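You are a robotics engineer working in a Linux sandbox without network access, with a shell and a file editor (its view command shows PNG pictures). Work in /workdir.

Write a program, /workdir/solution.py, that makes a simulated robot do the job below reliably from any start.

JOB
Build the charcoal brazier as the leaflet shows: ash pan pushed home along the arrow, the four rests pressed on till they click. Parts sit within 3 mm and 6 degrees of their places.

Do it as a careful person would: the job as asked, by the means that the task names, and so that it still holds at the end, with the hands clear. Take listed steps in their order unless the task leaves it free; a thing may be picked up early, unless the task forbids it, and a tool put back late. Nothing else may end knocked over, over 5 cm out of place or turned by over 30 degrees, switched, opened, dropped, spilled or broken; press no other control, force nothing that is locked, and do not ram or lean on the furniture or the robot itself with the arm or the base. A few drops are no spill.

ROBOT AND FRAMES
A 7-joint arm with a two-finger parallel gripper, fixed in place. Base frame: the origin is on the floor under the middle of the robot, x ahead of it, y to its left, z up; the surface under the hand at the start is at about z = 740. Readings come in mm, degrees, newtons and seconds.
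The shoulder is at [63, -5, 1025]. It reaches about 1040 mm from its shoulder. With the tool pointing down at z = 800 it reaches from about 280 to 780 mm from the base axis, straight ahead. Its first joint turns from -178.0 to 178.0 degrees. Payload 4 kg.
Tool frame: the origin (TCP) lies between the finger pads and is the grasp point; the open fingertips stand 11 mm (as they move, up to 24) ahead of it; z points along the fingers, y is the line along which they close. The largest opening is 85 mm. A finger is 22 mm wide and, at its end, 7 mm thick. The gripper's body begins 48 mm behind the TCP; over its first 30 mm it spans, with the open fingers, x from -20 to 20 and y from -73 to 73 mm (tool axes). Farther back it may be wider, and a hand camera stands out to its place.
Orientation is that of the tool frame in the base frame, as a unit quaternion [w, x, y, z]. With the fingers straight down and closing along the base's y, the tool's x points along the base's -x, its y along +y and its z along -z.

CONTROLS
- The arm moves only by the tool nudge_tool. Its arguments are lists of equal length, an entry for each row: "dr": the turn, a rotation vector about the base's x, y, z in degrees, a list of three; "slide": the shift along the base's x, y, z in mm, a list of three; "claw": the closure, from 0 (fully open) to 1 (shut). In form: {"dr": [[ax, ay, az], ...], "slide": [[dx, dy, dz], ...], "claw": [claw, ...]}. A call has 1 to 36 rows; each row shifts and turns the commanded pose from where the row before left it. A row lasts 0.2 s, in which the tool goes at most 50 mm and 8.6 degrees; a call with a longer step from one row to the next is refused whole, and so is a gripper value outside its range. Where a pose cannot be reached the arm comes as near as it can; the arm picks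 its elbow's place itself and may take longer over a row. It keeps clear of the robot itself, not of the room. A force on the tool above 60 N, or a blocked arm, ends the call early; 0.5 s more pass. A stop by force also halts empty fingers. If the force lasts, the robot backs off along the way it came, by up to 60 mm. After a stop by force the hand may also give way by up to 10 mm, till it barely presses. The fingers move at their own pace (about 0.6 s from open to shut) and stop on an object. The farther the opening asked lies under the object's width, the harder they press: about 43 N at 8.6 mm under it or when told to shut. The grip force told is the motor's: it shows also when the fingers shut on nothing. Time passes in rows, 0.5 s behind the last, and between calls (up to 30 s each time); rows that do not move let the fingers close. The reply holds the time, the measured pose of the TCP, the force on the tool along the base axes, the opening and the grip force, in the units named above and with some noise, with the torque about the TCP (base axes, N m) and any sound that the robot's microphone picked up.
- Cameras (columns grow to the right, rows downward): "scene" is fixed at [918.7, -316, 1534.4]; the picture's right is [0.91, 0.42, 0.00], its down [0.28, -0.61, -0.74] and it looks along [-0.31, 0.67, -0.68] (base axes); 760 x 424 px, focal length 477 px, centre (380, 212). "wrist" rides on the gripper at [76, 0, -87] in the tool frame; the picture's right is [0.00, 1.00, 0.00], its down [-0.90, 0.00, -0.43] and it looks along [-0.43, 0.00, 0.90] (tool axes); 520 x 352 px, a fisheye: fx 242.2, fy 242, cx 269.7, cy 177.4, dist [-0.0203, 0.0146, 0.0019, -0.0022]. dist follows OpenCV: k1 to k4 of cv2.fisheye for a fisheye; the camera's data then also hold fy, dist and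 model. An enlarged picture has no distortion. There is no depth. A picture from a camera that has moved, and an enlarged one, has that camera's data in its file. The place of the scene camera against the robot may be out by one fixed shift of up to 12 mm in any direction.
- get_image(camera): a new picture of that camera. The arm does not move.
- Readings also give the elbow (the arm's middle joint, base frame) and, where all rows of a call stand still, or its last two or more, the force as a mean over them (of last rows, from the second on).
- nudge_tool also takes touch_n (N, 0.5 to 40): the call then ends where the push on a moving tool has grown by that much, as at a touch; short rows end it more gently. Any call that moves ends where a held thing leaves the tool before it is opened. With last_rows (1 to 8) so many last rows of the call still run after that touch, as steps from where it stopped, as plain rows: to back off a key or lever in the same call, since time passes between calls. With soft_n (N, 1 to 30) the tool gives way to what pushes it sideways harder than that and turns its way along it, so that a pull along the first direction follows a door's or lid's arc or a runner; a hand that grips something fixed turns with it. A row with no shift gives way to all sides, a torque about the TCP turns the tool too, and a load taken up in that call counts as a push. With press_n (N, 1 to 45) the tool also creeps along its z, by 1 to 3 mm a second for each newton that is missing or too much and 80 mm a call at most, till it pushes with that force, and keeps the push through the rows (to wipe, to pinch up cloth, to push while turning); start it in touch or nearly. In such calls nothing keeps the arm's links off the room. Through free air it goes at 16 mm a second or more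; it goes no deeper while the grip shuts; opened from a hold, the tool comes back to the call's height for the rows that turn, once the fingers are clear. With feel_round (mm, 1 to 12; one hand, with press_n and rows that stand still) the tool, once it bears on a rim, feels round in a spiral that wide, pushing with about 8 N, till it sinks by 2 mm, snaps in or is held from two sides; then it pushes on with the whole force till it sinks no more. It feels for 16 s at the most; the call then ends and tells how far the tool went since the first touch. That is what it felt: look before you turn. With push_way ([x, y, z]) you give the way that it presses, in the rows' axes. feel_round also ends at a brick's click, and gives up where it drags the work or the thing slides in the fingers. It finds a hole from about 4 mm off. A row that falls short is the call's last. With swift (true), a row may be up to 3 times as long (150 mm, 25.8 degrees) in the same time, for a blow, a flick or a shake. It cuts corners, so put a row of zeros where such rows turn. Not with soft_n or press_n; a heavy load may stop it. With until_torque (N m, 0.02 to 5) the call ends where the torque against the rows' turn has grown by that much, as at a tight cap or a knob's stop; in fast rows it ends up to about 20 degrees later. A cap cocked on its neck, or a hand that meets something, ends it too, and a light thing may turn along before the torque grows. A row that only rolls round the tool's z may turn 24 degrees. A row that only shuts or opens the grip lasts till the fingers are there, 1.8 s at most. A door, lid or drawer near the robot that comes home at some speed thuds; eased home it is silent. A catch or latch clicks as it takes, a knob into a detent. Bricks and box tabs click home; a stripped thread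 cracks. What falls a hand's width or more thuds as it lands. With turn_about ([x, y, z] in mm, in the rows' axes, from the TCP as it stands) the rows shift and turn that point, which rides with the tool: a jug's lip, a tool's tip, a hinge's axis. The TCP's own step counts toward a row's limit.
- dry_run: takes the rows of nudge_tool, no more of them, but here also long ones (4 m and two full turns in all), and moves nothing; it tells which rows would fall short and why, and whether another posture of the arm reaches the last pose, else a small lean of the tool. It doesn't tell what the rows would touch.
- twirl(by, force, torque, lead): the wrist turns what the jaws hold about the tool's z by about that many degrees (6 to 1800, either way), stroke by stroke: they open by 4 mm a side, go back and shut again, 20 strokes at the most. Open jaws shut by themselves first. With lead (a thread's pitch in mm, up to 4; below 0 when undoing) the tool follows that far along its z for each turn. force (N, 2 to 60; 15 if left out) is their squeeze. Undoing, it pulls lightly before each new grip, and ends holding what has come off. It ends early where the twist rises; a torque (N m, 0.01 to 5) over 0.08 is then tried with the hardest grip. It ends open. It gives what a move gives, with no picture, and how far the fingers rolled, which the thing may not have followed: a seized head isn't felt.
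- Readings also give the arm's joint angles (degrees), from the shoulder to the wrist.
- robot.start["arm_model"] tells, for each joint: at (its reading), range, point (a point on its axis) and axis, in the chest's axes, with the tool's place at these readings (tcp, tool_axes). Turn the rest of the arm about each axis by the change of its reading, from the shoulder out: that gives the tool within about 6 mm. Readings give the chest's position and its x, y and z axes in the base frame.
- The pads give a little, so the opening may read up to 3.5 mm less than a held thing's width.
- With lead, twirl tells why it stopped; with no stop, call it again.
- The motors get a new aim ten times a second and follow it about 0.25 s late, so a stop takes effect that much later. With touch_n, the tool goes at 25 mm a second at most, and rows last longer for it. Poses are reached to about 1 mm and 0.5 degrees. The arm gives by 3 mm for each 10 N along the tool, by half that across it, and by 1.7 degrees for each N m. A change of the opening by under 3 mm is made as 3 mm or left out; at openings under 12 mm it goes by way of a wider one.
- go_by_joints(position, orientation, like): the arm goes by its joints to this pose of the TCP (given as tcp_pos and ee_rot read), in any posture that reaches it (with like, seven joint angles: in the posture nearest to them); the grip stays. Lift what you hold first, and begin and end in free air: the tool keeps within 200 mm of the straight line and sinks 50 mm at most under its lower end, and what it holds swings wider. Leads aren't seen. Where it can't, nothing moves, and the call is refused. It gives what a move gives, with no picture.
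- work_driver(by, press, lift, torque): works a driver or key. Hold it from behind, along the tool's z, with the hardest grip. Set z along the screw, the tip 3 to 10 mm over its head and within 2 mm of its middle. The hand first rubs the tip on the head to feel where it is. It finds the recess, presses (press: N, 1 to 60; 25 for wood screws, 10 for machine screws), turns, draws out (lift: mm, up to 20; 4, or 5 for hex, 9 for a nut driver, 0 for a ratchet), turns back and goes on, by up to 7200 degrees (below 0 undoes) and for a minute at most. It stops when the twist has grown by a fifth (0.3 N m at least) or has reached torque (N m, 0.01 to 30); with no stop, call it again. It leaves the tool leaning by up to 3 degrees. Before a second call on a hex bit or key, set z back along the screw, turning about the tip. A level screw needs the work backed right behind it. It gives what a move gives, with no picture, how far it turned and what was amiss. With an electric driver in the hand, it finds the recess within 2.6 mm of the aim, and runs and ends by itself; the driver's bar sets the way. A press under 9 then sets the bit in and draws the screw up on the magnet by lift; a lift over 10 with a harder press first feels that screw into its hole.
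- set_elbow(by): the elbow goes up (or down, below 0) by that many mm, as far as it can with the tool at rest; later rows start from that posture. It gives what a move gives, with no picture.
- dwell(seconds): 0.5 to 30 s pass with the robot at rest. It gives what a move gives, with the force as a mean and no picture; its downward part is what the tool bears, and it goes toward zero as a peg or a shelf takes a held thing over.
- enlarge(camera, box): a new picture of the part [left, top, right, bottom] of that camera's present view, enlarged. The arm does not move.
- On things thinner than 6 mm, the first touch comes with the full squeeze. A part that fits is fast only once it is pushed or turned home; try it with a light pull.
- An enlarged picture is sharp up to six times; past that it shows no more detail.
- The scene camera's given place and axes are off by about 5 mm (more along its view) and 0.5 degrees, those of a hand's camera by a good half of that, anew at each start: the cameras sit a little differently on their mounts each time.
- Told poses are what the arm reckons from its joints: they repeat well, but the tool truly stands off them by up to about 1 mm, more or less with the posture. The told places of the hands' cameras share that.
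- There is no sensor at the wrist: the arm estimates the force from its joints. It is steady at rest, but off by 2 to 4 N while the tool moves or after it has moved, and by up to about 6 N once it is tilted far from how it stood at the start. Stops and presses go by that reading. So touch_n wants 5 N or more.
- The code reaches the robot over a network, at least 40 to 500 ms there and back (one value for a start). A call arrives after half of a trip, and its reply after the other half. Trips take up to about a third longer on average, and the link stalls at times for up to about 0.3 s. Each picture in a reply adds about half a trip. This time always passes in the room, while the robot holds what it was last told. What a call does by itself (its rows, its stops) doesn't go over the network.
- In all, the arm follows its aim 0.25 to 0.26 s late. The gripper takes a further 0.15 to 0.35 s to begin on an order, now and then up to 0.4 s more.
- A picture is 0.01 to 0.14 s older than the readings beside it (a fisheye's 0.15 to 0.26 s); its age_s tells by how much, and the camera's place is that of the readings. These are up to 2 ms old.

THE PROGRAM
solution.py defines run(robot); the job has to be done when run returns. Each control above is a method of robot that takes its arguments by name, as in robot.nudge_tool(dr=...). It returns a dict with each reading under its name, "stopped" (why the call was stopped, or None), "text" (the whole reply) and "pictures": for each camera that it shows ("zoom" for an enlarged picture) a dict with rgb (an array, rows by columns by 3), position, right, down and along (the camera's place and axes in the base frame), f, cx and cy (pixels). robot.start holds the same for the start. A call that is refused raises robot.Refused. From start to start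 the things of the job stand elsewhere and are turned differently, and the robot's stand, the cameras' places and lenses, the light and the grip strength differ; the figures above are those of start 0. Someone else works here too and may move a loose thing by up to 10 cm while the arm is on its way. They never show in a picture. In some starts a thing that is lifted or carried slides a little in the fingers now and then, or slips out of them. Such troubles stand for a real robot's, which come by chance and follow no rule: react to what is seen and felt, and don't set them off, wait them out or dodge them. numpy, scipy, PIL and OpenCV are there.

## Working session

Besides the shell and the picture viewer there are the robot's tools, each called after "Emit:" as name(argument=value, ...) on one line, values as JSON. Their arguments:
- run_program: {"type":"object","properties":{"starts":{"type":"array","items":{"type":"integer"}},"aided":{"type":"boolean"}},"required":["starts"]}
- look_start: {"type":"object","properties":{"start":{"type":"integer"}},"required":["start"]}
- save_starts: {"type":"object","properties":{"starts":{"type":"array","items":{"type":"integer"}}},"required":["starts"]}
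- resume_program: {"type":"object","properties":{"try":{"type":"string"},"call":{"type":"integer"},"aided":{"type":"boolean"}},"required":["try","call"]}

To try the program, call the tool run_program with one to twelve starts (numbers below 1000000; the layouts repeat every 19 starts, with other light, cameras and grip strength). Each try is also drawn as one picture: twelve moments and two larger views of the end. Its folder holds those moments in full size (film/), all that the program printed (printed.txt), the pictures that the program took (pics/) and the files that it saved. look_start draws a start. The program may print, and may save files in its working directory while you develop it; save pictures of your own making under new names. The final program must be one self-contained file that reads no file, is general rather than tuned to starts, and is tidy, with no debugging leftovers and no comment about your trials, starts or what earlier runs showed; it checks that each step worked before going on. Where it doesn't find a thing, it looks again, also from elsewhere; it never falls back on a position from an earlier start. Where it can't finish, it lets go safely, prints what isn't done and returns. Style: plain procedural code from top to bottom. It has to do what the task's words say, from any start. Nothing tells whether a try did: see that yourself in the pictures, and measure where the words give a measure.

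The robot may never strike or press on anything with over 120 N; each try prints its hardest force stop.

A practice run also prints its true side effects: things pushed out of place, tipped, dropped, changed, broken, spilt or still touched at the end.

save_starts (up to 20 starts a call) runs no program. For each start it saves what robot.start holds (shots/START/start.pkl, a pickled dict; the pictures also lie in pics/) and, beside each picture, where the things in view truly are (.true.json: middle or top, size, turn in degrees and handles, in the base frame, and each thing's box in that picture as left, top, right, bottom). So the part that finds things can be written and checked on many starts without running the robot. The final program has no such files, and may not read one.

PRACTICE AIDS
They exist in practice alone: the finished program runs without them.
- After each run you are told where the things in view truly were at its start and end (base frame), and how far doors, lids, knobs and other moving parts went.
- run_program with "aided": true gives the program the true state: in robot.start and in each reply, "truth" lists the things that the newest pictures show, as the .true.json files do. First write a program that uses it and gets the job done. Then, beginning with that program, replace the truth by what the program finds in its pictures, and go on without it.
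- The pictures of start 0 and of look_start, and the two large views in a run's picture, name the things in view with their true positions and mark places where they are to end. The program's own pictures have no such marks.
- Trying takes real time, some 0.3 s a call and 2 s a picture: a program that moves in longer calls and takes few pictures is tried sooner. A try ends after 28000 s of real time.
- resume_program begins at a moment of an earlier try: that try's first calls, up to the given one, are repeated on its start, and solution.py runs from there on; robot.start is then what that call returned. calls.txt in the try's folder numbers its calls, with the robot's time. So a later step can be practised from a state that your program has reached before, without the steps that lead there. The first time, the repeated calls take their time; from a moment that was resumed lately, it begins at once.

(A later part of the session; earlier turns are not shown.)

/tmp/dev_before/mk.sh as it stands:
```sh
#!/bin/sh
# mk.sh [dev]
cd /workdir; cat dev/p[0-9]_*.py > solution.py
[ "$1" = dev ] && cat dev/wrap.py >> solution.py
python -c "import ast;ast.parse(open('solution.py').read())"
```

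```bash
cd /workdir; cat dev/p7_*.py; cat dev/wrap.py
```

```text
# ---------------------------------------------------------------- taking, holding and letting go

def grasp(thing, grip):
    """Closes the fingers on a thing. Tells whether it has: it may have been moved since it was seen."""
    S.last_grip, kind, before = grip, thing.kind, thing.pose
    jaws(grip.opening)
    travel(raised(thing.pose @ grip.pose, 50))
    view = picture(put(thing.pose, 1.3 * SHAPES["rack" if thing.state == "racked" else kind].bounds))
    if thing.state == "loose" and not spot(thing, [view], surroundings(thing, 30)):
        thing.upset = True
        seek(thing)
        return False
    if thing.state != "loose" and not confirm(thing, view):
        thing.lost = thing.state == "astray"
        raise Trouble(f"the {kind} is not where it was left")
    distance, angle = apart(before, thing.pose)
    if distance > 10 or angle > 8 or thing.kind != kind:
        return False
    goal = thing.pose @ grip.pose
    aim(raised(goal, 40))
    if feel(goal) > 3:
        raise Trouble(f"the fingers met something beside the {kind}")
    jaws(0)
    if not grip.width - min(3.5, 0.6 * grip.width) < S.gap < grip.width + 3:
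        raise Trouble(f"the fingers have not closed on the {kind}")
    S.held, S.width, S.clicked = thing, S.gap, False
    S.grip = S.taken = inv(grip.pose)
    return True


def gauge(view=None):
    """Measures how the held part sits in the fingers. A panel is seen edge on, so its pitch doesn't show."""
    m, T = SHAPES[S.held.kind], S.tool @ S.taken
    view = view or picture(put(T, m.bounds))
    pitch = 0.15 if S.held.kind in ("wall", "front") else 1
    slight, far = (1.5, 0.7, 1.5, 1, 2 * pitch, 1), (5, 1, 6, 3, 9 * pitch ** 2, 3)
    results = [fit(m, T, [view], spread, axes=S.tool) for spread in (slight, far)]
    slid = results[1][1] > results[0][1] + 0.1
    T, share = results[slid]
    if share < (0.35 if pitch < 1 else 0.5):
        raise Trouble(f"the {S.held.kind} has slid too far in the fingers")
    S.grip = inv(S.tool) @ T
    S.taken = S.grip if slid else S.taken


def let_go():
    """Opens the fingers and takes them up and off what they held."""
    S.held = None
    jaws(S.last_grip.opening)
    move([tucked(raised(S.tool, 55))], 80)


def set_down(goal):
    """Lowers the held thing to a pose on the table or in the rack, and lets go of it where it comes to stand."""
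    thing = S.held
    for aside in (0, 1.3, -1.3, 2.6, -2.6) if thing.state == "racked" else (0,):
        end = goal @ flat(0, aside, 0) @ inv(S.grip)
        move([raised(end, 45)], 60) if aside else travel(raised(end, 45))
        short = feel(raised(end, -1))
        if short < 14:
            break
    if tilt_of(goal) > 45:
        thing.kind, goal = "rest", goal @ ON_ITS_SIDE
    if goal[2, 3] < TABLE + 1:
        thing.state = "loose"
    set_pose(thing, goal)
    thing.lost = short > 14
    let_go()


def shift(thing, plan):
    """Moves a thing to another place on the table, once the plan's way is free."""
    if make_room(plan) or not grasp(thing, plan.grip):
        return
    if plan.grip.lifts:
        move([raised(S.tool, 30)], 60)
        gauge()
        set_down(plan.way[0])
        return
    for P in plan.way[::-1]:
        stopped = follow([P @ plan.grip.pose], 25, touch_n=28)
        if stopped or S.gap > S.width + 2.5:    # it has begun to twist out of the fingers
            break
    set_pose(thing, flat(*(S.tool @ S.grip)[:2, 3], TABLE, yaw_of(S.tool @ S.grip)))
    let_go()
    seek(thing)
    if stopped:
        raise Trouble(f"the {thing.kind} does not slide")


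def make_room(plan):
    """Sets aside a thing that is in the way of a plan. Tells whether there was one."""
    if not plan.blockers:
        return False
    thing = plan.blockers[0]
    sweep = plan.sweep + [(SHAPES["pan"], [S.frame.pose @ P for P in PAN_WAY])] * (len(plan.sweep) == 2)
    review(thing.pose[:3, 3], thing)
    aside = plan_elsewhere(thing, lambda T: not any(touching(SHAPES[thing.kind], T, m, P, 38) for m, poses in sweep for P in poses))
    if aside.blockers:
        raise Trouble(f"the {thing.kind} can't be set aside")
    shift(thing, aside)
    return True


# ---------------------------------------------------------------- putting parts on the frame

def lookout(top):
    """A tool pose near top from which the brazier shows well past the held part."""
    m = brazier()
    points = put(S.frame.pose, m.points[::4])
    options = []
    for d in [np.zeros(3)] + [r * heading(a) for r in (90, 170) for a in range(0, 360, 45)]:
        T = tucked(shifted(top, d))
        shown = share_in_view(points, T, [(m, S.frame.pose), (SHAPES[S.held.kind], T @ S.grip)])
        options.append((min(shown, 0.25) - np.linalg.norm(d) / 2500, T))
    return max(options, key=lambda option: option[0])[1]


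def measure_frame(place):
    """Brings the held part near a place on the frame, and measures where the frame stands."""
    for _ in range(3):
        travel(lookout(overhead(S.frame.pose @ place @ inv(S.grip))))
        if confirm(S.frame, picture(put(S.frame.pose, brazier().bounds))):
            return
        seek(S.frame)
    raise Trouble("the frame can't be made out")


def line_up(place):
    """Brings the held part over a place on the frame, measuring both. Gives the tool's pose with the part there."""
    measure_frame(place)
    travel(overhead(S.frame.pose @ place @ inv(S.grip)))
    gauge()
    goal = S.frame.pose @ place @ inv(S.grip)
    entry = raised(goal, max(25, 136 - place[2, 3]))
    if strain([entry, goal]) == np.inf or in_the_way(hand_shape(round(S.gap)), [entry, goal], others(), 0):
        raise Trouble(f"the {S.held.kind} sits badly in the fingers")
    aim(entry)
    return goal


def lower_in(site):
    """Lowers a panel, the bowl, the grate or the griddle into its place. Tells whether it went all the way."""
    goal = line_up(site)
    if S.held.kind == "grate" and feel(raised(goal, 18)) < 3:   # nothing centres it, so it is measured again close up
        view = picture(put(S.frame.pose @ flat(0, 0, 60), SHAPES["bowl"].bounds))
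        gauge(view)
        confirm(S.frame, view)
        goal = S.frame.pose @ site @ inv(S.grip)
        aim(raised(goal, 18))
    return feel(raised(goal, -3)) < 7


def find_pin(site):
    """Measures the held rest and its pin in one picture. Gives the tool's pose with the rest on the pin."""
    goal = S.frame.pose @ site @ inv(S.grip)
    travel(tucked(overhead(shifted(goal, -30 * heading(bearing(goal[:3, 0]))))))
    pin = raised(S.frame.pose @ site, -site[2, 3])
    view = picture(np.vstack([put(S.tool @ S.grip, SHAPES["rest"].bounds), put(pin, 1.05 * PIN.bounds)]))
    gauge(view)
    steps = np.arange(-3, 4, 1.5)
    results = [fit(PIN, shifted(pin, d), [view], (0.7, 0.7, 0, 0, 0, 0), blinds=[(SHAPES["rest"], S.tool @ S.grip)])
               for d in box(steps, steps, (0,))]
    seen, share = max(results, key=lambda result: result[1] - 0.03 * apart(pin, result[0])[0])
    return raised(seen if share > 0.5 else pin, site[2, 3]) @ inv(S.grip)


def press_on(site):
    """Sets a rest on its pin and presses it. Tells whether it is on the pin."""
    measure_frame(site)
    goal = find_pin(site)
    aim(raised(goal, 30))
    if 7 < feel(goal) < 19:     # it stands on the pin's tip
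        press(30, feel_round=4)
    if way_left(goal)[2] > -7 and not S.clicked:
        press(34)
    return way_left(goal)[2] > -7


def push_down(rest):
    """Presses on the top of a rest that has slid in the fingers instead of clicking."""
    jaws(0)
    on_top = shifted(S.tool, put(rest.pose, (0, 0, 31)) - put(S.tool, (0, 0, fingertip(0))))
    aim(raised(on_top, 14))
    if feel(raised(on_top, -1)) < 9:
        press(45)
    move([raised(S.tool, 30)], 80)


def slide_in(site):
    """Slides the pan through the front till the fingers are near it. Tells whether it got so far."""
    if feel(line_up(PAN_WAY[0])) > 3:
        raise Trouble("something is in the pan's way")
    gauge()
    first, last = (S.frame.pose @ P @ inv(S.grip) for P in (PAN_WAY[0], PAN_WAY[-1]))
    aim(first)
    if feel(last, 9) > 4:
        move([first], 60)
        return False
    feel(raised(last, -4))
    return True


def push_home(pan, site):
    """Pushes the pan by its knob along the arrow."""
    push = next((P for P in PUSHES if push_fits(P, S.frame.pose, others(pan))), None)
    if push is None:
        raise Trouble("the pan's knob can't be reached")
    out = (inv(S.frame.pose) @ pan.pose)[1, 3] - site[1, 3]
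    start, end = (S.frame.pose @ site @ flat(0, y, 0) @ push for y in (out - 9, 3))
    jaws(0)
    travel(raised(start, 40))
    if feel(start) > 3:
        raise Trouble("something is behind the pan's knob")
    feel(end, 10)
    move([S.tool @ inv(push) @ flat(0, -12, 0) @ push], 40)
    pan.pose = S.frame.pose @ site


def sits(part, site):
    """Looks at a part that was put on the frame, and tells whether it is at its site."""
    for _ in range(3):
        view = look_from_above(put(S.frame.pose, (0, -95, 0) if part.kind == "pan" else 0.5 * site[:3, 3]), 150, 330)
        if confirm(S.frame, view):
            break
        seek(S.frame)
    spread = (2, 2, 1.5, 1, 1, 2 * bool(PERIOD[part.kind]))
    T, share = fit(SHAPES[part.kind], part.pose, [view], spread, blinds=blinds(part))
    if share > 0.35:
        part.pose = T
    distance, angle = apart(S.frame.pose @ site, T)
    return share > 0.35 and distance < {"grate": 2, "pan": 2.6}.get(part.kind, 4) + 0.4 * part.tries and angle < 5


def fetch(kind, site):
    """Takes the handiest part of a kind. Gives its site, or None if something else had to be done first."""
    sites = alike(kind, site)
    ways = [way_to(kind, s, S.frame.pose) for s in sites]

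    def effort(part, T):
        plan = best_plan(part, T, ways)
        return plan.cost if plan else np.inf

    def handy(T):
        plan = best_plan(part, shifted(T, 10 * heading(bearing(T[:3, 3] - SHOULDER))), ways)
        return plan and not plan.blockers

    part = min((t for t in S.things if t.kind == kind and t.state != "built"),
               key=lambda t: (t.state != "astray", effort(t, t.pose)))
    if kind == "pan":
        review(put(S.frame.pose, PAN_WAY[0][:3, 3]))
    if part.state == "loose":
        review(part.pose[:3, 3], part)
    if part.kind != kind:
        return None
    plan = best_plan(part, part.pose, ways)
    if not plan:
        shift(part, plan_elsewhere(part, handy))
    elif not make_room(plan) and grasp(part, plan.grip):
        move([raised(S.tool, 30)], 60)
        gauge()
        return next(s for s, way in zip(sites, ways) if way is plan.way)
    return None


def install(kind, site):
    """One attempt at a step of the leaflet, or at what has to come first. Tells whether the step is done."""
    straighten()
    if not built() and not workable(S.frame.pose):
        review(S.frame.pose[:3, 3], S.frame)
        shift(S.frame, plan_frame())
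        return False
    rest = next((t for t in S.things if t.kind == "toppled rest"), None)
    if rest and kind == "rest":
        shift(rest, plan_righting(rest, rest.pose) or plan_elsewhere(rest, lambda T: plan_righting(rest, T)))
        return False
    part = next((t for t in S.things if t.kind == "pan" == kind and t.state == "astray"), None)
    if not part:
        site = fetch(kind, site)
        if site is None:
            return False
        seat = {"pan": slide_in, "rest": press_on}.get(kind, lower_in)
        if not any(seat(site) for _ in range(3)):
            raise Trouble(f"the {kind} does not go into its place")
        part = S.held
        part.pose, part.state = S.tool @ S.grip if kind == "pan" else S.frame.pose @ site, "astray"
        let_go()
    if kind == "pan":
        push_home(part, site)
    if kind == "rest" and not S.clicked:
        push_down(part)
    if (kind == "rest" and S.clicked) or sits(part, site):
        part.state, part.site, part.pose = "built", site, S.frame.pose @ site
    part.tries += 1
    return part.state == "built"


def recover():
    """Puts back what is held, takes the open hand up, and looks for what has got away."""
    if S.held:
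        set_down(S.held.pose)
    elif S.last_grip and S.gap < S.last_grip.opening - 4:
        jaws(S.last_grip.opening)
    rise()
    for thing in S.things:
        if thing.lost:
            thing.lost, thing.upset = False, True
            seek(thing)


def persist(kind, site):
    """Repeats a step of the leaflet till it is done, recovering from trouble on the way."""
    troubles = []
    for _ in range(30):
        try:
            if troubles and troubles[-1]:
                recover()
            if install(kind, site):
                return
            troubles.append(None)
        except (Trouble, S.robot.Refused) as trouble:
            print("Trying again:", trouble)
            troubles.append(trouble)
            if S.last_grip:
                S.last_grip.cost += 0.5     # another grip may do better
            if sum(map(bool, troubles)) == 10:
                raise
    raise Trouble("it did not work out")


def run(robot):
    S.robot, S.claw, S.last_grip, S.clicked = robot, 1.0, None, False
    S.things, S.frame, S.rack, S.held = [], None, None, None
    note(robot.start)
    S.lens = robot.start["pictures"]["wrist"]
    S.home, S.mount = S.tool, mount_of(S.lens, S.tool)
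    try:
        take_stock()
        for kind, site in STEPS:
            persist(kind, site)
        print("The brazier is built.")
    except (Trouble, robot.Refused) as trouble:
        print(f"Stopped: {trouble}. Not done:", ", ".join(kind for kind, _ in STEPS[len(built()):]))
    try:
        recover()
    except (Trouble, robot.Refused) as trouble:
        print("The hand could not be taken clear:", trouble)


# ================================================================ DEV WRAPPER
import pickle, time, traceback
np.set_printoptions(precision=1, suppress=True, linewidth=200)
LOG = open("log.txt", "w")
SHOTS = []
TRUTH = {"t": []}
def P(*a):
    print("%5.0f" % S.reply.get("time_s", -1), *a, file=LOG, flush=True)
def true_pose(t):
    """nearest truth entry -> error of bbox centre in base axes, yaw error, tilt"""
    return None
def terr(kind, T):
    b = put(T, SHAPES[kind].skin); c = put(T, (0, 0, 0)) ; mid = put(T, (SHAPES[kind].low + SHAPES[kind].high) / 2)
    ts = [a for a in TRUTH["t"] if a["name"].split()[-1] == kind.split()[-1]]
    if not ts: return "-"
    a = min(ts, key=lambda a: np.linalg.norm(np.subtract(a["centre"], mid)))
    return "err %s yaw %.1f truetilt %s esttilt %.1f" % (mid - a["centre"], wrap(yaw_of(T) - a["yaw"], PERIOD[kind] or 1e-3), a.get("tilt"), tilt_of(T))
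class Spy:
    def __init__(s, r): s.r = r; s.Refused = r.Refused; s.start = r.start; s.n = 0
    def __getattr__(s, name):
        def call(**k):
            s.n += 1
            r = getattr(s.r, name)(**k)
            if name == "enlarge":
                TRUTH["t"] = r.get("truth") or []
                z = dict(r["pictures"]["zoom"], tool=S.tool, gap=S.gap, mount=S.mount, truth=TRUTH["t"], grip=getattr(S, "grip", None), held=S.held and S.held.kind,
                         things=[(t.kind, t.state, t.pose, t.site) for t in S.things], call=s.n)
                z["rgb"] = cv2.imencode(".png", z["rgb"])[1]
                SHOTS.append(z)
            elif name == "go_by_joints":
                P("    #%d" % s.n, "go_by_joints", S.reply["joint angles"], "->", r["joint angles"], r["stopped"])
            elif name == "nudge_tool":
                if "out of reach" in r["text"]: P("    #%d" % s.n, "REACH", r["joint angles"], r["text"].split("out of reach")[1][:130].replace("\n", " "))
                if r["stopped"] or r.get("heard") or "touch_n" in k or "press_n" in k or VERBOSE:
                    P("    #%d" % s.n, "rows", len(k["dr"]), "tcp", np.array(r["tcp_pos"]), "F", np.array(r["contact_force"]), "gap", r["finger_gap"], "touch", k.get("touch_n"), (r["stopped"] or "")[:60], r.get("heard") or "")
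            return r
        return call
VERBOSE = False
def _trace(name, after=None, before=None):
    f = globals()[name]
    def g(*a, **k):
        if before: P(name, before(*a, **k))
        try:
            r = f(*a, **k)
        except Trouble as e:
            if not getattr(e, "seen", 0): P("!!", name, "#%d" % S.robot.n, e); e.seen = 1
            raise
        if after: P("  " + name, after(r, *a, **k))
        return r
    globals()[name] = g
_fit = fit
def fit(m, T, views, spread, axes=None, blinds=(), trim=None):
    r = _fit(m, T, views, spread, axes, blinds, trim); S.shares = (getattr(S, "shares", []) + [round(r[1], 2)])[-25:]; S.lastfit = r[0]; return r
def sh(): 
    s, S.shares = getattr(S, "shares", []), []
    return "pic%d share %s" % (len(SHOTS) - 1, s[-3:] if len(s) < 25 else max(s))
def six(D): return np.r_[D[:3, 3], turn_of(D)]
_trace("take_stock", lambda r: "\n" + "\n".join("        %s %s %s" % (t.kind, polar(t.pose)[:2], terr(t.kind, t.pose)) for t in S.things) + " mount %s" % six(inv(mount_of(S.lens, S.home)) @ S.mount))
_trace("install", before=lambda k, s: "======== %s #%d" % (k, S.robot.n))
_trace("confirm", lambda r, t, v: "%s %s %s %s" % (t.kind, r, sh(), terr(t.kind, t.pose)))
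_trace("spot", lambda r, t, v, a: "%s %s %s %s" % (t.kind, r, sh(), terr(t.kind, t.pose)))
_trace("grasp", lambda r, t, g: "%s %s gap %.1f lean %d j1-az %.0f j2 %.0f j7 %.0f F %.0f" % (t.kind, r, S.gap, g.lean, S.reply["joint angles"][0] - bearing(wrist_of(S.tool)), S.reply["joint angles"][1], S.reply["joint angles"][6], S.reply["gripper_force"]))
_trace("shift", before=lambda t, p: "%s lifts=%s %.0fmm %.0fdeg blockers %s" % (t.kind, p.grip.lifts, *apart(t.pose, p.way[0]), [b.kind for b in p.blockers]))
_gauge = gauge
def true_grip():
    """true pose of the held thing's middle in the tool's axes against the pose as taken"""
    k = S.held.kind; m = SHAPES[k]; mid = (m.low + m.high) / 2; T = S.tool @ S.first
    ts = [a for a in TRUTH["t"] if a["name"].split()[-1] == k.split()[-1]]
    if not ts: return ""
    a = min(ts, key=lambda a: np.linalg.norm(np.subtract(a["centre"], put(T, mid))))
    return "TRUEoff %s" % ((a["centre"] - put(T, mid)) @ S.tool[:3, :3])
def gauge(view=None):
    try: _gauge(view)
    finally: P("  gauge", sh(), "moved", six(S.grip @ inv(S.first)), terr(S.held.kind, S.tool @ S.grip), true_grip())
_grasp = grasp
def grasp(t, g):
    S.first = inv(g.pose); return _grasp(t, g)
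_trace("find_pin", lambda r, site: "%s off %s" % (sh(), (r @ S.grip - S.frame.pose @ site)[:2, 3]))
_trace("feel", lambda r, *a, **k: "short %.1f" % r)
_trace("sits", lambda r, part, site: "%s %s off %s | %s" % (r, sh(), six(inv(S.frame.pose @ site) @ S.lastfit), terr(part.kind, S.lastfit)))
for _n in ("seek", "recover", "push_home", "line_up", "set_down"): _trace(_n, before=lambda *a: "#%d" % S.robot.n)
for _n in ("move", "calibrate", "plan_elsewhere", "plan_frame"): _trace(_n)
_run = run
def run(robot):
    S.reply = robot.start
    try:
        _run(Spy(robot))
    except Exception:
        traceback.print_exc(); traceback.print_exc(file=LOG)
    finally:
        P("END"); pickle.dump(SHOTS, open("shots.pkl", "wb"))
```

```bash
cd /workdir; dev/mk.sh dev; cat dev/sum.sh dev/lg.sh dev/resume.py dev/exp4.py dev/lib.py dev/ed.py
```

```text
#!/bin/sh
# sum.sh PREFIX : the unusual lines of each log
for d in /workdir/runs/$1*; do echo "== $(basename $d) $(tail -1 $d/log.txt) $(grep -c 'grasp .* True' $d/log.txt) grasps, $(grep -o ' F [0-9]*$' $d/log.txt | head -1) $(tail -1 $d/printed.txt | cut -c1-150)"
/workdir/dev/lg.sh $(basename $d) | grep "!!\|REACH\|go_by\|sits False\|spot .* False\|confirm .* False\|toppled\|Error\|shift\|thud\|STOP.*force on\|seek" | cut -c1-${2:-130} | head -${3:-14}; done
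#!/bin/sh
# compact log: lg.sh RUN [from] [to]
sed -n "${2:-1},${3:-9999}p" /workdir/runs/$1/log.txt | grep -v "^        " | sed 's/truetilt/tt/; s/esttilt/et/; s/share //; s/  */ /g; s/\[ /[/g; s/ \]/]/g; s/stopped in row/STOP/; s/: the force on the tool changed.*as/ touch/' | cut -c1-170

# ---- resume helper: state from a logged picture
import glob
def restore(robot, run, i):
    z = pickle.load(open(glob.glob('/workdir/runs/%s/shots.pkl' % run)[0], 'rb'))[i]
    S.robot, S.last_grip, S.clicked = robot, None, False
    S.things, S.frame, S.rack, S.held = [], None, None, None
    note(robot.dwell(seconds=0.5)); S.claw = 1 - S.gap / 85
    S.lens = robot.get_image(camera="wrist")["pictures"]["wrist"]
    S.mount = z['mount']
    for k, st, T, site in z['things']:
        t = add_thing(k, T, st); t.site = site
        if k == 'frame': S.frame = t
        if k == 'rack': S.rack = t
    S.table = ConvexHull(np.vstack([footprint(t.kind, t.pose) for t in S.things] + [[(100, -400), (100, 750), (850, 750), (850, -400)]])).equations
def run(robot):
    S.reply = robot.start
    try:
        experiment(Spy(robot))
    except Exception:
        traceback.print_exc(); traceback.print_exc(file=LOG)
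    finally:
        P("END"); pickle.dump(SHOTS, open("shots.pkl", "wb"))
def experiment(robot):
    restore(robot, '018_start39', 79)
    g = next(t for t in S.things if t.kind == 'griddle')
    R = QUARTERS[::2][int(np.linalg.norm(put(g.pose, (-95, 0, 0))[:2]) < np.linalg.norm(put(g.pose, (95, 0, 0))[:2]))]
    yaw = min((90, 270), key=lambda y: abs(polar(g.pose @ R @ tool_at((95, 0, 0), y))[3]))
    def truth():
        picture(put(g.pose, SHAPES['griddle'].bounds))
        a = [a for a in TRUTH['t'] if a['name'].endswith('griddle')][0]
        return a
    jaws(0)
    T = g.pose @ R @ tool_at((60, 0, 24), yaw)
    travel(raised(T, 20)); feel(raised(T, -2), 6, 8); note(robot.dwell(seconds=0.5))
    print('plate top', S.tool[2, 3] - 24 - TABLE, S.reply['contact_force'])
    move([raised(S.tool, 60)])
    for name, p, floor, roll, lean in (("centre", (96.5, 0, 20), 5.5, 2.5, 0), ("y29", (94.7, 29, 20), 5.5, 6, 0), ("y22", (94.9, 22, 20), 5.5, 4, 0), ("y14", (96, 14, 20), 5.5, 3, 0), ("centre12", (96.5, 0, 20), 5.5, 2.5, 12), ("centre24", (96.5, 0, 20), 5.5, 2.5, 24)):
        grips = pinches(p, floor, (yaw,), 6, 24, [R], (lean, -lean), roll=roll)
        grip = min(grips, key=lambda q: stretch(g.pose @ q.pose))
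        try:
            while not grasp(g, grip): pass
            gap0, f0 = S.gap, S.reply['gripper_force']
            move([raised(S.tool, 30)], 60)
            move([raised(S.tool, 60)], 150)
            a = truth()
            mid = put(S.tool @ S.grip, (SHAPES['griddle'].low + SHAPES['griddle'].high) / 2)
            print(name, 'gap', gap0, S.gap, 'force', f0, S.reply['gripper_force'], 'tilt', a['tilt'], 'yaw', round(wrap(a['yaw'] - yaw_of(g.pose), 180), 1), 'off', a['centre'] - mid)
            feel(raised(S.tool, -91)); let_go()
        except Trouble as e:
            print(name, e); S.held = None; jaws(24); rise()
import pickle,glob,sys,time,json
src=''.join(open(f).read() for f in sorted(glob.glob('/workdir/dev/p[0-9]_*.py')))
exec(compile(src,'SRC','exec'))
sys.path.insert(0,'/workdir/dev')
from mont import mont
np.set_printoptions(precision=2,suppress=True,linewidth=200)
FINGER_SOLIDS=9
SURVEYS=sorted(glob.glob('/workdir/runs/01[12]_start*/survey.pkl'),key=lambda f:int(f.split('start')[1].split('/')[0]))
def load(f):
    n=int(f.split('start')[1].split('/')[0]); shots=pickle.load(open(f,'rb')); S.mount=mount_of(shots[0],shots[0]['tool']); V=[]; truth=[]
    for z in shots:
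        S.tool=z['tool']; S.gap=z['gap']; v=view_of(z); v.rgb=z['rgb']; V.append(v)
        for t in z['truth']:
            if not any(np.linalg.norm(np.subtract(t['centre'],u['centre']))<5 for u in truth): truth.append(t)
    T={}
    for t in truth: T.setdefault(t['name'].split()[-1],[]).append(flat(*t['centre'][:2],740,t['yaw']))
    p=np.mean([t[:3,3] for t in T['front']+T['wall']],0); T['rack']=[flat(*p,yaw_of(T['front'][0]))]
    return n,V,T
def draw(m,T,v,blinds=(),im=None):
    im=v.rgb.copy() if im is None else im
    P,pull,prof=edge_profiles(m,T,v,blinds,3)
    if len(P):
        o,w=nearest_edges(prof)
        for q,oo,ww in zip(project(v,P)[0],o,w): cv2.circle(im,tuple((q*16).astype(int)),12,(0,255,0) if ww>.3 and abs(oo)<1 else (255,0,255),-1,cv2.LINE_AA,4)
    return im
def err(P,G,k): 
    D=inv(G)@P; return np.r_[P[:3,3]-G[:3,3],wrap(yaw_of(D),PERIOD[k] or 1e-3)]
def shots(run):
    Z=pickle.load(open(glob.glob('/workdir/runs/%s/shots.pkl'%run)[0],'rb'))
    if 'mount' not in Z[0]:
        S.mount=mount_of(Z[0],Z[0]['tool'])
        for z in Z: z['mount']=S.mount
        V=[state(z) for z in Z[5:8]]; T=Z[8]['things'][0][2]
        T,_=fit(SHAPES['frame'],T,V,(3,3,0,0,0,2),trim=(3.5,3.5,3.5,.3,.3,.3)); T,sh=fit(SHAPES['frame'],T,V,(1,1,0,0,0,.5),trim=(1,1,1,.2,.2,.2))
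        print('recal',run,T[:2,3],sh,S.mount[:3,3])
        for z in Z: z['mount']=S.mount
    return Z
def state(z):
    """restore the program's state at a logged picture, give its view"""
    z=dict(z,rgb=cv2.imdecode(z['rgb'],1)); S.tool,S.gap,S.mount,S.grip=z['tool'],z['gap'],z['mount'],z['grip']; S.things=[]; S.held=S.frame=S.rack=None
    for k,st,T,site in z['things']:
        t=add_thing(k,T,st); t.site=site
        if k=='frame': S.frame=t
        if k=='rack': S.rack=t
    if z['held']: S.held=min((t for t in S.things if t.kind==z['held'] and t.state!='built'),key=lambda t:np.linalg.norm((t.pose-S.tool@S.grip)[:2,3]))
    v=view_of(z); v.rgb=z['rgb']; v.truth=z['truth']; return v
_s=pickle.load(open('/workdir/shots/0/start.pkl','rb')); S.clicked=False; S.held=None; note(_s); S.lens=_s['pictures']['wrist']
def tru(v,kind,near):
    return min((a for a in v.truth if a['name'].split()[-1]==kind),key=lambda a:np.linalg.norm(np.subtract(a['centre'],near[:3])))
def crop(im,v,p,half,K):
    u=project(v,np.array(p,float))[0]; h=half*v.f/project(v,np.array(p,float))[1]; s=K/(2*h)
    return cv2.warpAffine(im,np.array([[s,0,K/2-s*u[0]],[0,s,K/2-s*u[1]]]),(K,K),flags=cv2.INTER_CUBIC),(lambda q:(q-u)*s+K/2)
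def overlay(m,T,v,half,K=520,blinds=(),c=None):
    im,f=crop(v.rgb,v,put(T,m.points.mean(0) if c is None else c),half,K); P,pull,prof=edge_profiles(m,T,v,blinds,3)
    if len(P):
        o,w=nearest_edges(prof)
        for q,oo,ww in zip(f(project(v,P)[0]),o,w): cv2.circle(im,tuple((q*16).astype(int)),20,(0,255,0) if ww>.3 and abs(oo)<1 else (255,0,255),-1,cv2.LINE_AA,4)
    return im
def sub(p,a,b):
    import glob
    p=glob.glob('/workdir/dev/p%s_*.py'%p)[0]; s=open(p).read(); assert s.count(a)>=1,(p,a); open(p,'w').write(s.replace(a,b))
def fn(p,name,text):
    """replace top-level function"""
    import glob,re
    p=glob.glob('/workdir/dev/p%s_*.py'%p)[0]; s=open(p).read()
    m=re.search(r'^def %s\(.*?(?=^\S|\Z)'%name,s[:],re.S|re.M); a=s.index('def %s('%name) if s.startswith('def %s('%name) else s.index('\ndef %s('%name)+1
    m=re.compile(r'\n\n\n(?=\S)|\n*\Z').search(s,a); b=m.start()
    open(p,'w').write(s[:a]+text.strip('\n')+s[b:] if text else s[:a]+s[m.end():])
```

Emit:
run_program(starts=[51,52,53,54,55,56,38,50], aided=true)

```text
start 51: the program ran to its end; ended at 619 s after 417 calls; force stops 0; side effects: none; picture: runs/023_start51/film.png
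truly, at the start (base frame, mm): brazier frame middle [530.0, 91.0, 803.0], turned -70.0 degrees; brazier front middle [263.0, 280.0, 793.0], turned -90.0 degrees; brazier wall middle [303.0, 280.0, 793.0], turned -90.0 degrees; brazier wall middle [347.0, 280.0, 793.0], turned -90.0 degrees; brazier wall middle [387.0, 280.0, 793.0], turned -90.0 degrees; ash pan middle [304.0, 63.0, 757.0], turned -41.0 degrees; fire bowl middle [623.0, 385.0, 775.0], turned -40.0 degrees; fire grate middle [310.0, -108.0, 756.0], turned 113.0 degrees; round griddle middle [490.0, -334.0, 760.0], turned 18.0 degrees; griddle rest middle [260.0, 430.0, 755.0], turned -31.0 degrees; griddle rest middle [414.0, 496.0, 755.0], turned 19.0 degrees; griddle rest middle [465.0, 528.0, 755.0], turned 65.0 degrees; griddle rest middle [471.0, -111.0, 755.0], turned 174.0 degrees
truly, at the end (base frame, mm): brazier frame middle [558.0, 70.0, 803.0], turned -88.0 degrees; brazier front middle [483.0, 67.0, 803.0], turned -88.0 degrees; brazier wall middle [634.0, 71.0, 803.0], turned -88.0 degrees; brazier wall middle [556.0, 145.0, 803.0], turned -178.0 degrees; brazier wall middle [560.0, -6.0, 803.0], turned -178.0 degrees; ash pan middle [529.0, 69.0, 775.0], turned -88.0 degrees; fire bowl middle [572.0, 100.0, 873.0], turned -54.0 degrees; fire grate middle [310.0, -108.0, 756.0], turned 113.0 degrees; round griddle middle [490.0, -334.0, 760.0], turned 18.0 degrees; griddle rest middle [260.0, 430.0, 755.0], turned -31.0 degrees; griddle rest middle [414.0, 496.0, 755.0], turned 19.0 degrees; griddle rest middle [465.0, 528.0, 755.0], turned 65.0 degrees; griddle rest middle [471.0, -111.0, 755.0], turned 174.0 degrees
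Trying again: the fingers have not closed on the bowl
Trying again: the bowl has left the fingers
Trying again: the bowl is not to be found
Trying again: the bowl is not to be found
Trying again: the bowl is not to be found
Trying again: the bowl is not to be found
Trying again: the bowl is not to be found
Trying again: the bowl is not to be found
Trying again: the bowl is not to be found
Trying again: the bowl is not to be found
Stopped: the bowl is not to be found. Not done: bowl, grate, rest, rest, rest, rest, griddle

start 52: the program ran to its end; ended at 641 s after 444 calls; force stops 0; side effects: none; picture: runs/023_start52/film.png
truly, at the start (base frame, mm): brazier frame middle [340.0, 335.0, 803.0], turned -133.0 degrees; brazier front middle [165.0, 419.0, 793.0], turned -45.0 degrees; brazier wall middle [193.0, 448.0, 793.0], turned -45.0 degrees; brazier wall middle [224.0, 479.0, 793.0], turned -45.0 degrees; brazier wall middle [252.0, 507.0, 793.0], turned -45.0 degrees; ash pan middle [453.0, 166.0, 757.0], turned 51.0 degrees; fire bowl middle [568.0, 606.0, 775.0], turned 113.0 degrees; fire grate middle [575.0, 331.0, 756.0], turned -157.0 degrees; round griddle middle [699.0, 125.0, 760.0], turned 44.0 degrees; griddle rest middle [153.0, 597.0, 755.0], turned -54.0 degrees; griddle rest middle [376.0, 662.0, 755.0], turned -57.0 degrees; griddle rest middle [134.0, 777.0, 755.0], turned 47.0 degrees; griddle rest middle [574.0, -17.0, 755.0], turned -94.0 degrees
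truly, at the end (base frame, mm): brazier frame middle [416.0, 334.0, 803.0], turned -177.0 degrees; brazier wall middle [420.0, 258.0, 803.0], turned -177.0 degrees; ash pan middle [415.0, 360.0, 775.0], turned -177.0 degrees; fire bowl middle [417.0, 334.0, 836.0], turned -177.0 degrees; round griddle middle [418.0, 334.0, 894.0], turned -176.0 degrees; griddle rest middle [346.0, 255.0, 867.0], turned -47.0 degrees; griddle rest middle [495.0, 263.0, 868.0], turned -52.0 degrees; griddle rest middle [487.0, 413.0, 868.0], turned 47.0 degrees; griddle rest middle [337.0, 404.0, 868.0], turned -142.0 degrees
Trying again: the rest has left the fingers
The brazier is built.

start 53: the program ran to its end; ended at 662 s after 419 calls; force stops 0; side effects: none; picture: runs/023_start53/film.png
truly, at the start (base frame, mm): brazier frame middle [437.0, 544.0, 803.0], turned -35.0 degrees; brazier front middle [129.0, 525.0, 793.0], turned -45.0 degrees; brazier wall middle [158.0, 554.0, 793.0], turned -45.0 degrees; brazier wall middle [189.0, 585.0, 793.0], turned -45.0 degrees; brazier wall middle [217.0, 613.0, 793.0], turned -45.0 degrees; ash pan middle [292.0, 362.0, 757.0], turned -159.0 degrees; fire bowl middle [349.0, 770.0, 775.0], turned 129.0 degrees; fire grate middle [594.0, 130.0, 756.0], turned -12.0 degrees; round griddle middle [621.0, 376.0, 760.0], turned -47.0 degrees; griddle rest middle [48.0, 617.0, 755.0], turned -169.0 degrees; griddle rest middle [267.0, 518.0, 755.0], turned 93.0 degrees; griddle rest middle [130.0, 750.0, 755.0], turned -50.0 degrees; griddle rest middle [423.0, 283.0, 755.0], turned -161.0 degrees
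truly, at the end (base frame, mm): brazier frame middle [438.0, 494.0, 803.0], turned -65.0 degrees; brazier wall middle [469.0, 426.0, 803.0], turned -155.0 degrees; ash pan middle [414.0, 482.0, 775.0], turned -66.0 degrees; fire bowl middle [438.0, 493.0, 836.0], turned 115.0 degrees; round griddle middle [439.0, 491.0, 894.0], turned -66.0 degrees; griddle rest middle [475.0, 593.0, 868.0], turned 160.0 degrees; griddle rest middle [402.0, 394.0, 868.0], turned 59.0 degrees; griddle rest middle [339.0, 530.0, 868.0], turned -57.0 degrees; griddle rest middle [538.0, 457.0, 868.0], turned -171.0 degrees
Trying again: there is no better place for the pan
The brazier is built.

start 54: the program ran to its end; ended at 598 s after 417 calls; force stops 0; side effects: none; picture: runs/023_start54/film.png
truly, at the start (base frame, mm): brazier frame middle [568.0, 410.0, 803.0], turned -46.0 degrees; brazier front middle [200.0, 384.0, 793.0], turned -45.0 degrees; brazier wall middle [228.0, 412.0, 793.0], turned -45.0 degrees; brazier wall middle [259.0, 443.0, 793.0], turned -45.0 degrees; brazier wall middle [287.0, 472.0, 793.0], turned -45.0 degrees; ash pan middle [463.0, 228.0, 757.0], turned 5.0 degrees; fire bowl middle [462.0, 653.0, 775.0], turned 75.0 degrees; fire grate middle [719.0, 242.0, 756.0], turned 57.0 degrees; round griddle middle [825.0, 84.0, 760.0], turned 144.0 degrees; griddle rest middle [50.0, 569.0, 755.0], turned 141.0 degrees; griddle rest middle [387.0, 509.0, 755.0], turned 88.0 degrees; griddle rest middle [155.0, 704.0, 755.0], turned -62.0 degrees; griddle rest middle [630.0, -58.0, 755.0], turned 5.0 degrees
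truly, at the end (base frame, mm): brazier frame middle [537.0, 411.0, 803.0], turned -19.0 degrees; brazier front middle [512.0, 340.0, 803.0], turned 161.0 degrees; brazier wall middle [608.0, 386.0, 803.0], turned -109.0 degrees; ash pan middle [528.0, 386.0, 775.0], turned -19.0 degrees; fire bowl middle [538.0, 411.0, 836.0], turned 162.0 degrees; round griddle middle [537.0, 410.0, 894.0], turned 162.0 degrees; griddle rest middle [584.0, 316.0, 868.0], turned 151.0 degrees; griddle rest middle [632.0, 458.0, 868.0], turned 100.0 degrees; griddle rest middle [490.0, 506.0, 868.0], turned -52.0 degrees; griddle rest middle [442.0, 364.0, 868.0], turned 17.0 degrees
The brazier is built.

start 55: the program ran to its end; ended at 668 s after 466 calls; force stops 0; side effects: none; picture: runs/023_start55/film.png
truly, at the start (base frame, mm): brazier frame middle [589.0, 366.0, 803.0], turned 60.0 degrees; brazier front middle [271.0, 313.0, 793.0], turned -45.0 degrees; brazier wall middle [299.0, 342.0, 793.0], turned -45.0 degrees; brazier wall middle [330.0, 373.0, 793.0], turned -45.0 degrees; brazier wall middle [358.0, 401.0, 793.0], turned -45.0 degrees; ash pan middle [477.0, 163.0, 757.0], turned -92.0 degrees; fire bowl middle [447.0, 620.0, 775.0], turned 157.0 degrees; fire grate middle [678.0, 208.0, 756.0], turned -29.0 degrees; round griddle middle [795.0, 10.0, 760.0], turned -127.0 degrees; griddle rest middle [432.0, 312.0, 755.0], turned -61.0 degrees; griddle rest middle [387.0, 453.0, 755.0], turned 130.0 degrees; griddle rest middle [194.0, 502.0, 755.0], turned 83.0 degrees; griddle rest middle [545.0, 50.0, 755.0], turned -80.0 degrees
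truly, at the end (base frame, mm): brazier frame middle [560.0, 360.0, 803.0], turned 6.0 degrees; brazier front middle [569.0, 286.0, 803.0], turned -174.0 degrees; ash pan middle [564.0, 333.0, 775.0], turned 6.0 degrees; fire bowl middle [559.0, 360.0, 836.0], turned -174.0 degrees; round griddle middle [561.0, 359.0, 894.0], turned -173.0 degrees; griddle rest middle [643.0, 294.0, 868.0], turned -114.0 degrees; griddle rest middle [477.0, 426.0, 868.0], turned 137.0 degrees; griddle rest middle [494.0, 277.0, 868.0], turned 88.0 degrees; griddle rest middle [626.0, 443.0, 868.0], turned -72.0 degrees
The brazier is built.

start 56: the program ran to its end; ended at 134 s after 72 calls; force stops 0; side effects: none; picture: runs/023_start56/film.png
truly, at the start (base frame, mm): brazier frame middle [542.0, -44.0, 803.0], turned -90.0 degrees; brazier front middle [313.0, 230.0, 793.0], turned -90.0 degrees; brazier wall middle [353.0, 230.0, 793.0], turned -90.0 degrees; brazier wall middle [397.0, 230.0, 793.0], turned -90.0 degrees; brazier wall middle [437.0, 230.0, 793.0], turned -90.0 degrees; ash pan middle [353.0, -15.0, 757.0], turned 9.0 degrees; fire bowl middle [683.0, 253.0, 775.0], turned -96.0 degrees; fire grate middle [351.0, -362.0, 756.0], turned -166.0 degrees; round griddle middle [544.0, -372.0, 760.0], turned -99.0 degrees; griddle rest middle [505.0, 514.0, 755.0], turned 103.0 degrees; griddle rest middle [552.0, 291.0, 755.0], turned 70.0 degrees; griddle rest middle [430.0, 382.0, 755.0], turned -88.0 degrees; griddle rest middle [377.0, -524.0, 755.0], turned 164.0 degrees
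truly, at the end (base frame, mm): brazier frame middle [527.0, 13.0, 803.0], turned -87.0 degrees; brazier front middle [313.0, 230.0, 793.0], turned -90.0 degrees; brazier wall middle [353.0, 230.0, 793.0], turned -90.0 degrees; brazier wall middle [397.0, 230.0, 793.0], turned -90.0 degrees; brazier wall middle [437.0, 230.0, 793.0], turned -90.0 degrees; ash pan middle [353.0, -15.0, 757.0], turned 9.0 degrees; fire bowl middle [683.0, 253.0, 775.0], turned -96.0 degrees; fire grate middle [351.0, -362.0, 756.0], turned -166.0 degrees; round griddle middle [544.0, -372.0, 760.0], turned -99.0 degrees; griddle rest middle [505.0, 514.0, 755.0], turned 103.0 degrees; griddle rest middle [552.0, 291.0, 755.0], turned 70.0 degrees; griddle rest middle [430.0, 382.0, 755.0], turned -88.0 degrees; griddle rest middle [377.0, -524.0, 755.0], turned 164.0 degrees; charcoal brazier leaflet middle [857.0, -230.0, 873.0], turned -92.0 degrees
Stopped: not found: frame. Not done: wall, wall, wall, front, pan, bowl, grate, rest, rest, rest, rest, griddle

start 38: the program ran to its end; ended at 713 s after 431 calls; force stops 0; side effects: none; picture: runs/023_start38/film.png
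truly, at the start (base frame, mm): brazier frame middle [604.0, 405.0, 803.0], turned -129.0 degrees; brazier front middle [235.0, 419.0, 793.0], turned -45.0 degrees; brazier wall middle [264.0, 448.0, 793.0], turned -45.0 degrees; brazier wall middle [295.0, 479.0, 793.0], turned -45.0 degrees; brazier wall middle [323.0, 507.0, 793.0], turned -45.0 degrees; ash pan middle [436.0, 265.0, 757.0], turned -163.0 degrees; fire bowl middle [486.0, 707.0, 775.0], turned 108.0 degrees; fire grate middle [675.0, 39.0, 756.0], turned 53.0 degrees; round griddle middle [760.0, 220.0, 760.0], turned -64.0 degrees; griddle rest middle [278.0, 682.0, 755.0], turned 168.0 degrees; griddle rest middle [228.0, 644.0, 755.0], turned -14.0 degrees; griddle rest middle [434.0, 497.0, 755.0], turned -117.0 degrees; griddle rest middle [558.0, 94.0, 755.0], turned 9.0 degrees
truly, at the end (base frame, mm): brazier frame middle [617.0, 358.0, 803.0], turned -99.0 degrees; brazier wall middle [691.0, 346.0, 803.0], turned -99.0 degrees; brazier wall middle [606.0, 284.0, 803.0], turned 171.0 degrees; ash pan middle [591.0, 364.0, 775.0], turned -99.0 degrees; fire bowl middle [618.0, 357.0, 836.0], turned 81.0 degrees; round griddle middle [618.0, 357.0, 894.0], turned -99.0 degrees; griddle rest middle [702.0, 421.0, 868.0], turned 159.0 degrees; griddle rest middle [554.0, 444.0, 868.0], turned -22.0 degrees; griddle rest middle [679.0, 272.0, 868.0], turned -128.0 degrees; griddle rest middle [531.0, 296.0, 868.0], turned 2.0 degrees
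Trying again: there is no better place for the pan
The brazier is built.

start 50: the program ran to its end; ended at 733 s after 481 calls; force stops 0; side effects: none; picture: runs/023_start50/film.png
truly, at the start (base frame, mm): brazier frame middle [431.0, 574.0, 803.0], turned 108.0 degrees; brazier front middle [94.0, 490.0, 793.0], turned -45.0 degrees; brazier wall middle [122.0, 518.0, 793.0], turned -45.0 degrees; brazier wall middle [153.0, 549.0, 793.0], turned -45.0 degrees; brazier wall middle [181.0, 578.0, 793.0], turned -45.0 degrees; ash pan middle [354.0, 271.0, 757.0], turned 138.0 degrees; fire bowl middle [359.0, 862.0, 775.0], turned 52.0 degrees; fire grate middle [538.0, 373.0, 756.0], turned -163.0 degrees; round griddle middle [737.0, 169.0, 760.0], turned -54.0 degrees; griddle rest middle [155.0, 675.0, 755.0], turned -79.0 degrees; griddle rest middle [246.0, 386.0, 755.0], turned -151.0 degrees; griddle rest middle [66.0, 702.0, 755.0], turned 31.0 degrees; griddle rest middle [546.0, 235.0, 755.0], turned -51.0 degrees
truly, at the end (base frame, mm): brazier frame middle [374.0, 465.0, 803.0], turned 48.0 degrees; brazier front middle [430.0, 415.0, 803.0], turned -132.0 degrees; brazier wall middle [323.0, 409.0, 803.0], turned -42.0 degrees; ash pan middle [394.0, 447.0, 775.0], turned 48.0 degrees; fire bowl middle [373.0, 464.0, 836.0], turned 48.0 degrees; round griddle middle [373.0, 463.0, 895.0], turned 48.0 degrees; griddle rest middle [380.0, 359.0, 869.0], turned -92.0 degrees; griddle rest middle [479.0, 471.0, 868.0], turned 166.0 degrees; griddle rest middle [268.0, 459.0, 868.0], turned 19.0 degrees; griddle rest middle [368.0, 570.0, 868.0], turned -62.0 degrees
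Trying again: the bowl has left the fingers
The brazier is built.
```

```bash
cd /workdir; dev/sum.sh 023; dev/lg.sh 023_start56; cat runs/023_start56/calls.txt | head -80 | cut -c1-120
```

```text
== 023_start38   712 END 14 grasps,  F 36 The brazier is built.
 58 shift frame lifts=False 100mm 15deg blockers ['pan']
 75 !! plan_elsewhere #30 there is no better place for the pan
 80 shift frame lifts=False 50mm 30deg blockers ['griddle']
 99 shift griddle lifts=True 75mm 0deg blockers []
 135 shift frame lifts=False 50mm 30deg blockers []
 159 seek #71
 493 spot rest False pic59 [] err [-36.5 62.6 -1.3] yaw -0.0 tt 0 et 0.0
 493 seek #291
== 023_start50   733 END 16 grasps,  F 34 The brazier is built.
 55 shift frame lifts=False 125mm 60deg blockers []
 101 seek #46
 291 shift grate lifts=True 125mm 45deg blockers []
 398 shift bowl lifts=False 100mm 0deg blockers []
 422 seek #262
 449 !! move #281 the bowl has left the fingers
 450 seek #282
 618 confirm rest False pic78 [0.51] err [-0.5 0.7 -1.3] yaw 0.0 tt 0 et 0.0
== 023_start51   619 END 7 grasps,  F 18 Stopped: the bowl is not to be found. Not done: bowl, grate, rest, rest, rest, rest, griddle
 189 shift pan lifts=True 0mm 45deg blockers []
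 292 !! grasp #207 the fingers have not closed on the bowl
 298 confirm bowl False pic42 [0.08] err [59.1 22.3 -0.] yaw -7.1 tt 0 et 0.0
 316 !! move #226 the bowl has left the fingers
 318 seek #227
 321 spot bowl False pic45 [0.21] err [-45. -94. -98.] yaw -15.0 tt 39 et 0.0
 327 spot bowl False pic46 [] err [-45. -94. -98.] yaw -15.0 tt 39 et 0.0
 348 spot bowl False pic51 [] err [-45. -94. -98.] yaw -15.0 tt 39 et 0.0
 348 !! seek #249 the bowl is not to be found
 356 confirm bowl False pic52 [0.1] err [-45. -94. -98.] yaw -15.0 tt 39 et 0.0
 356 spot bowl False pic52 [] err [-45. -94. -98.] yaw -15.0 tt 39 et 0.0
 356 seek #252
 358 spot bowl False pic53 [0.18] err [-45. -94. -98.] yaw -15.0 tt 39 et 0.0
 366 spot bowl False pic54 [] err [-45. -94. -98.] yaw -15.0 tt 39 et 0.0
== 023_start52   641 END 15 grasps,  F 26 The brazier is built.
 49 shift frame lifts=False 75mm 45deg blockers ['pan']
 69 shift pan lifts=True 75mm 45deg blockers []
 100 shift frame lifts=False 75mm 45deg blockers []
 127 seek #67
 435 confirm rest False pic58 [0.49] err [-2.4 0.6 -1.2] yaw 0.0 tt 0 et 0.0
 485 #332 rows 10 tcp [437.3 236.8 924.7] F [-0.1 1.5 0.7] gap 0.0 touch None STOP 9: the held thing left the tool; the commande t
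 488 !! move #332 the rest has left the fingers
 489 seek #333
== 023_start53   662 END 14 grasps,  F 35 The brazier is built.
 54 shift frame lifts=False 75mm 15deg blockers ['pan']
 77 !! plan_elsewhere #30 there is no better place for the pan
 81 shift frame lifts=False 50mm 30deg blockers ['griddle']
 107 shift griddle lifts=True 50mm 0deg blockers []
 139 shift frame lifts=False 50mm 30deg blockers []
 164 seek #71
== 023_start54   598 END 13 grasps,  F 34 The brazier is built.
 38 !! calibrate #24 the frame is not where it was seen
 91 shift frame lifts=False 25mm 30deg blockers []
 112 seek #64
 530 confirm rest False pic75 [0.54] err [-0.7 -0.8 -1.2] yaw 0.0 tt 0 et 0.0
== 023_start55   668 END 15 grasps,  F 33 The brazier is built.
 10 #3 go_by_joints [147.5, -20.0, 143.9, 82.4, 11.7, 81.3, -148.0] -> [-2.0, 17.5, 3.4, 81.7, -0.8, 80.6, -138.7] None
 68 shift frame lifts=False 50mm 45deg blockers ['rest', 'rest']
 83 shift rest lifts=True 25mm 0deg blockers []
 110 shift frame lifts=False 50mm 45deg blockers ['rest']
 124 shift rest lifts=True 25mm 0deg blockers []
 154 shift frame lifts=False 50mm 45deg blockers []
 165 shift frame lifts=False 100mm 45deg blockers []
 173 spot frame False pic19 [0.14, 0.21, 0.21] err [-0.9 0.2 -2.] yaw -0.1 tt 0 et 0.0
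 173 seek #92
 180 shift frame lifts=False 100mm 45deg blockers []
 207 seek #116
== 023_start56   134 END 0 grasps,  Stopped: not found: frame. Not done: wall, wall, wall, front, pan, bowl, grate, rest, rest, rest, rest, griddle
 44 !! calibrate #24 the frame is not where it was seen
 87 !! calibrate #48 the frame is not where it was seen
 134 !! calibrate #72 the frame is not where it was seen
 134 !! take_stock #72 not found: frame
 44 !! calibrate #24 the frame is not where it was seen
 87 !! calibrate #48 the frame is not where it was seen
 134 !! calibrate #72 the frame is not where it was seen
 134 !! take_stock #72 not found: frame
 134 recover #72
 134 END
1 4.8 s nudge_tool
2 6.0 s dwell
3 6.2 s enlarge
4 8.9 s nudge_tool
5 10.2 s dwell
6 10.5 s enlarge
7 13.3 s nudge_tool
8 14.5 s dwell
9 14.8 s enlarge
10 17.4 s nudge_tool
11 18.6 s dwell
12 18.9 s enlarge
13 21.6 s nudge_tool
14 22.8 s dwell
15 23.0 s enlarge
16 31.5 s nudge_tool
17 32.7 s dwell
18 33.0 s enlarge
19 37.3 s nudge_tool
20 38.5 s dwell
21 38.8 s enlarge
22 43.1 s nudge_tool
23 44.3 s dwell
24 44.6 s enlarge
25 47.8 s nudge_tool
26 49.1 s dwell
27 49.3 s enlarge
28 51.9 s nudge_tool
29 53.2 s dwell
30 53.4 s enlarge
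31 56.1 s nudge_tool
32 57.3 s dwell
33 57.6 s enlarge
34 60.4 s nudge_tool
35 61.6 s dwell
36 61.8 s enlarge
37 64.7 s nudge_tool
38 65.9 s dwell
39 66.1 s enlarge
40 74.1 s nudge_tool
41 75.3 s dwell
42 75.6 s enlarge
43 79.8 s nudge_tool
44 81.2 s dwell
45 81.4 s enlarge
46 85.7 s nudge_tool
47 87.0 s dwell
48 87.2 s enlarge
49 93.4 s nudge_tool
50 94.6 s dwell
51 94.9 s enlarge
52 97.7 s nudge_tool
53 99.0 s dwell
54 99.2 s enlarge
55 102.0 s nudge_tool
56 103.2 s dwell
57 103.5 s enlarge
58 106.3 s nudge_tool
59 107.5 s dwell
60 107.7 s enlarge
61 110.5 s nudge_tool
62 111.8 s dwell
63 112.0 s enlarge
64 121.0 s nudge_tool
65 122.2 s dwell
66 122.5 s enlarge
67 126.7 s nudge_tool
68 128.0 s dwell
69 128.3 s enlarge
70 132.6 s nudge_tool
71 133.8 s dwell
72 134.0 s enlarge
```

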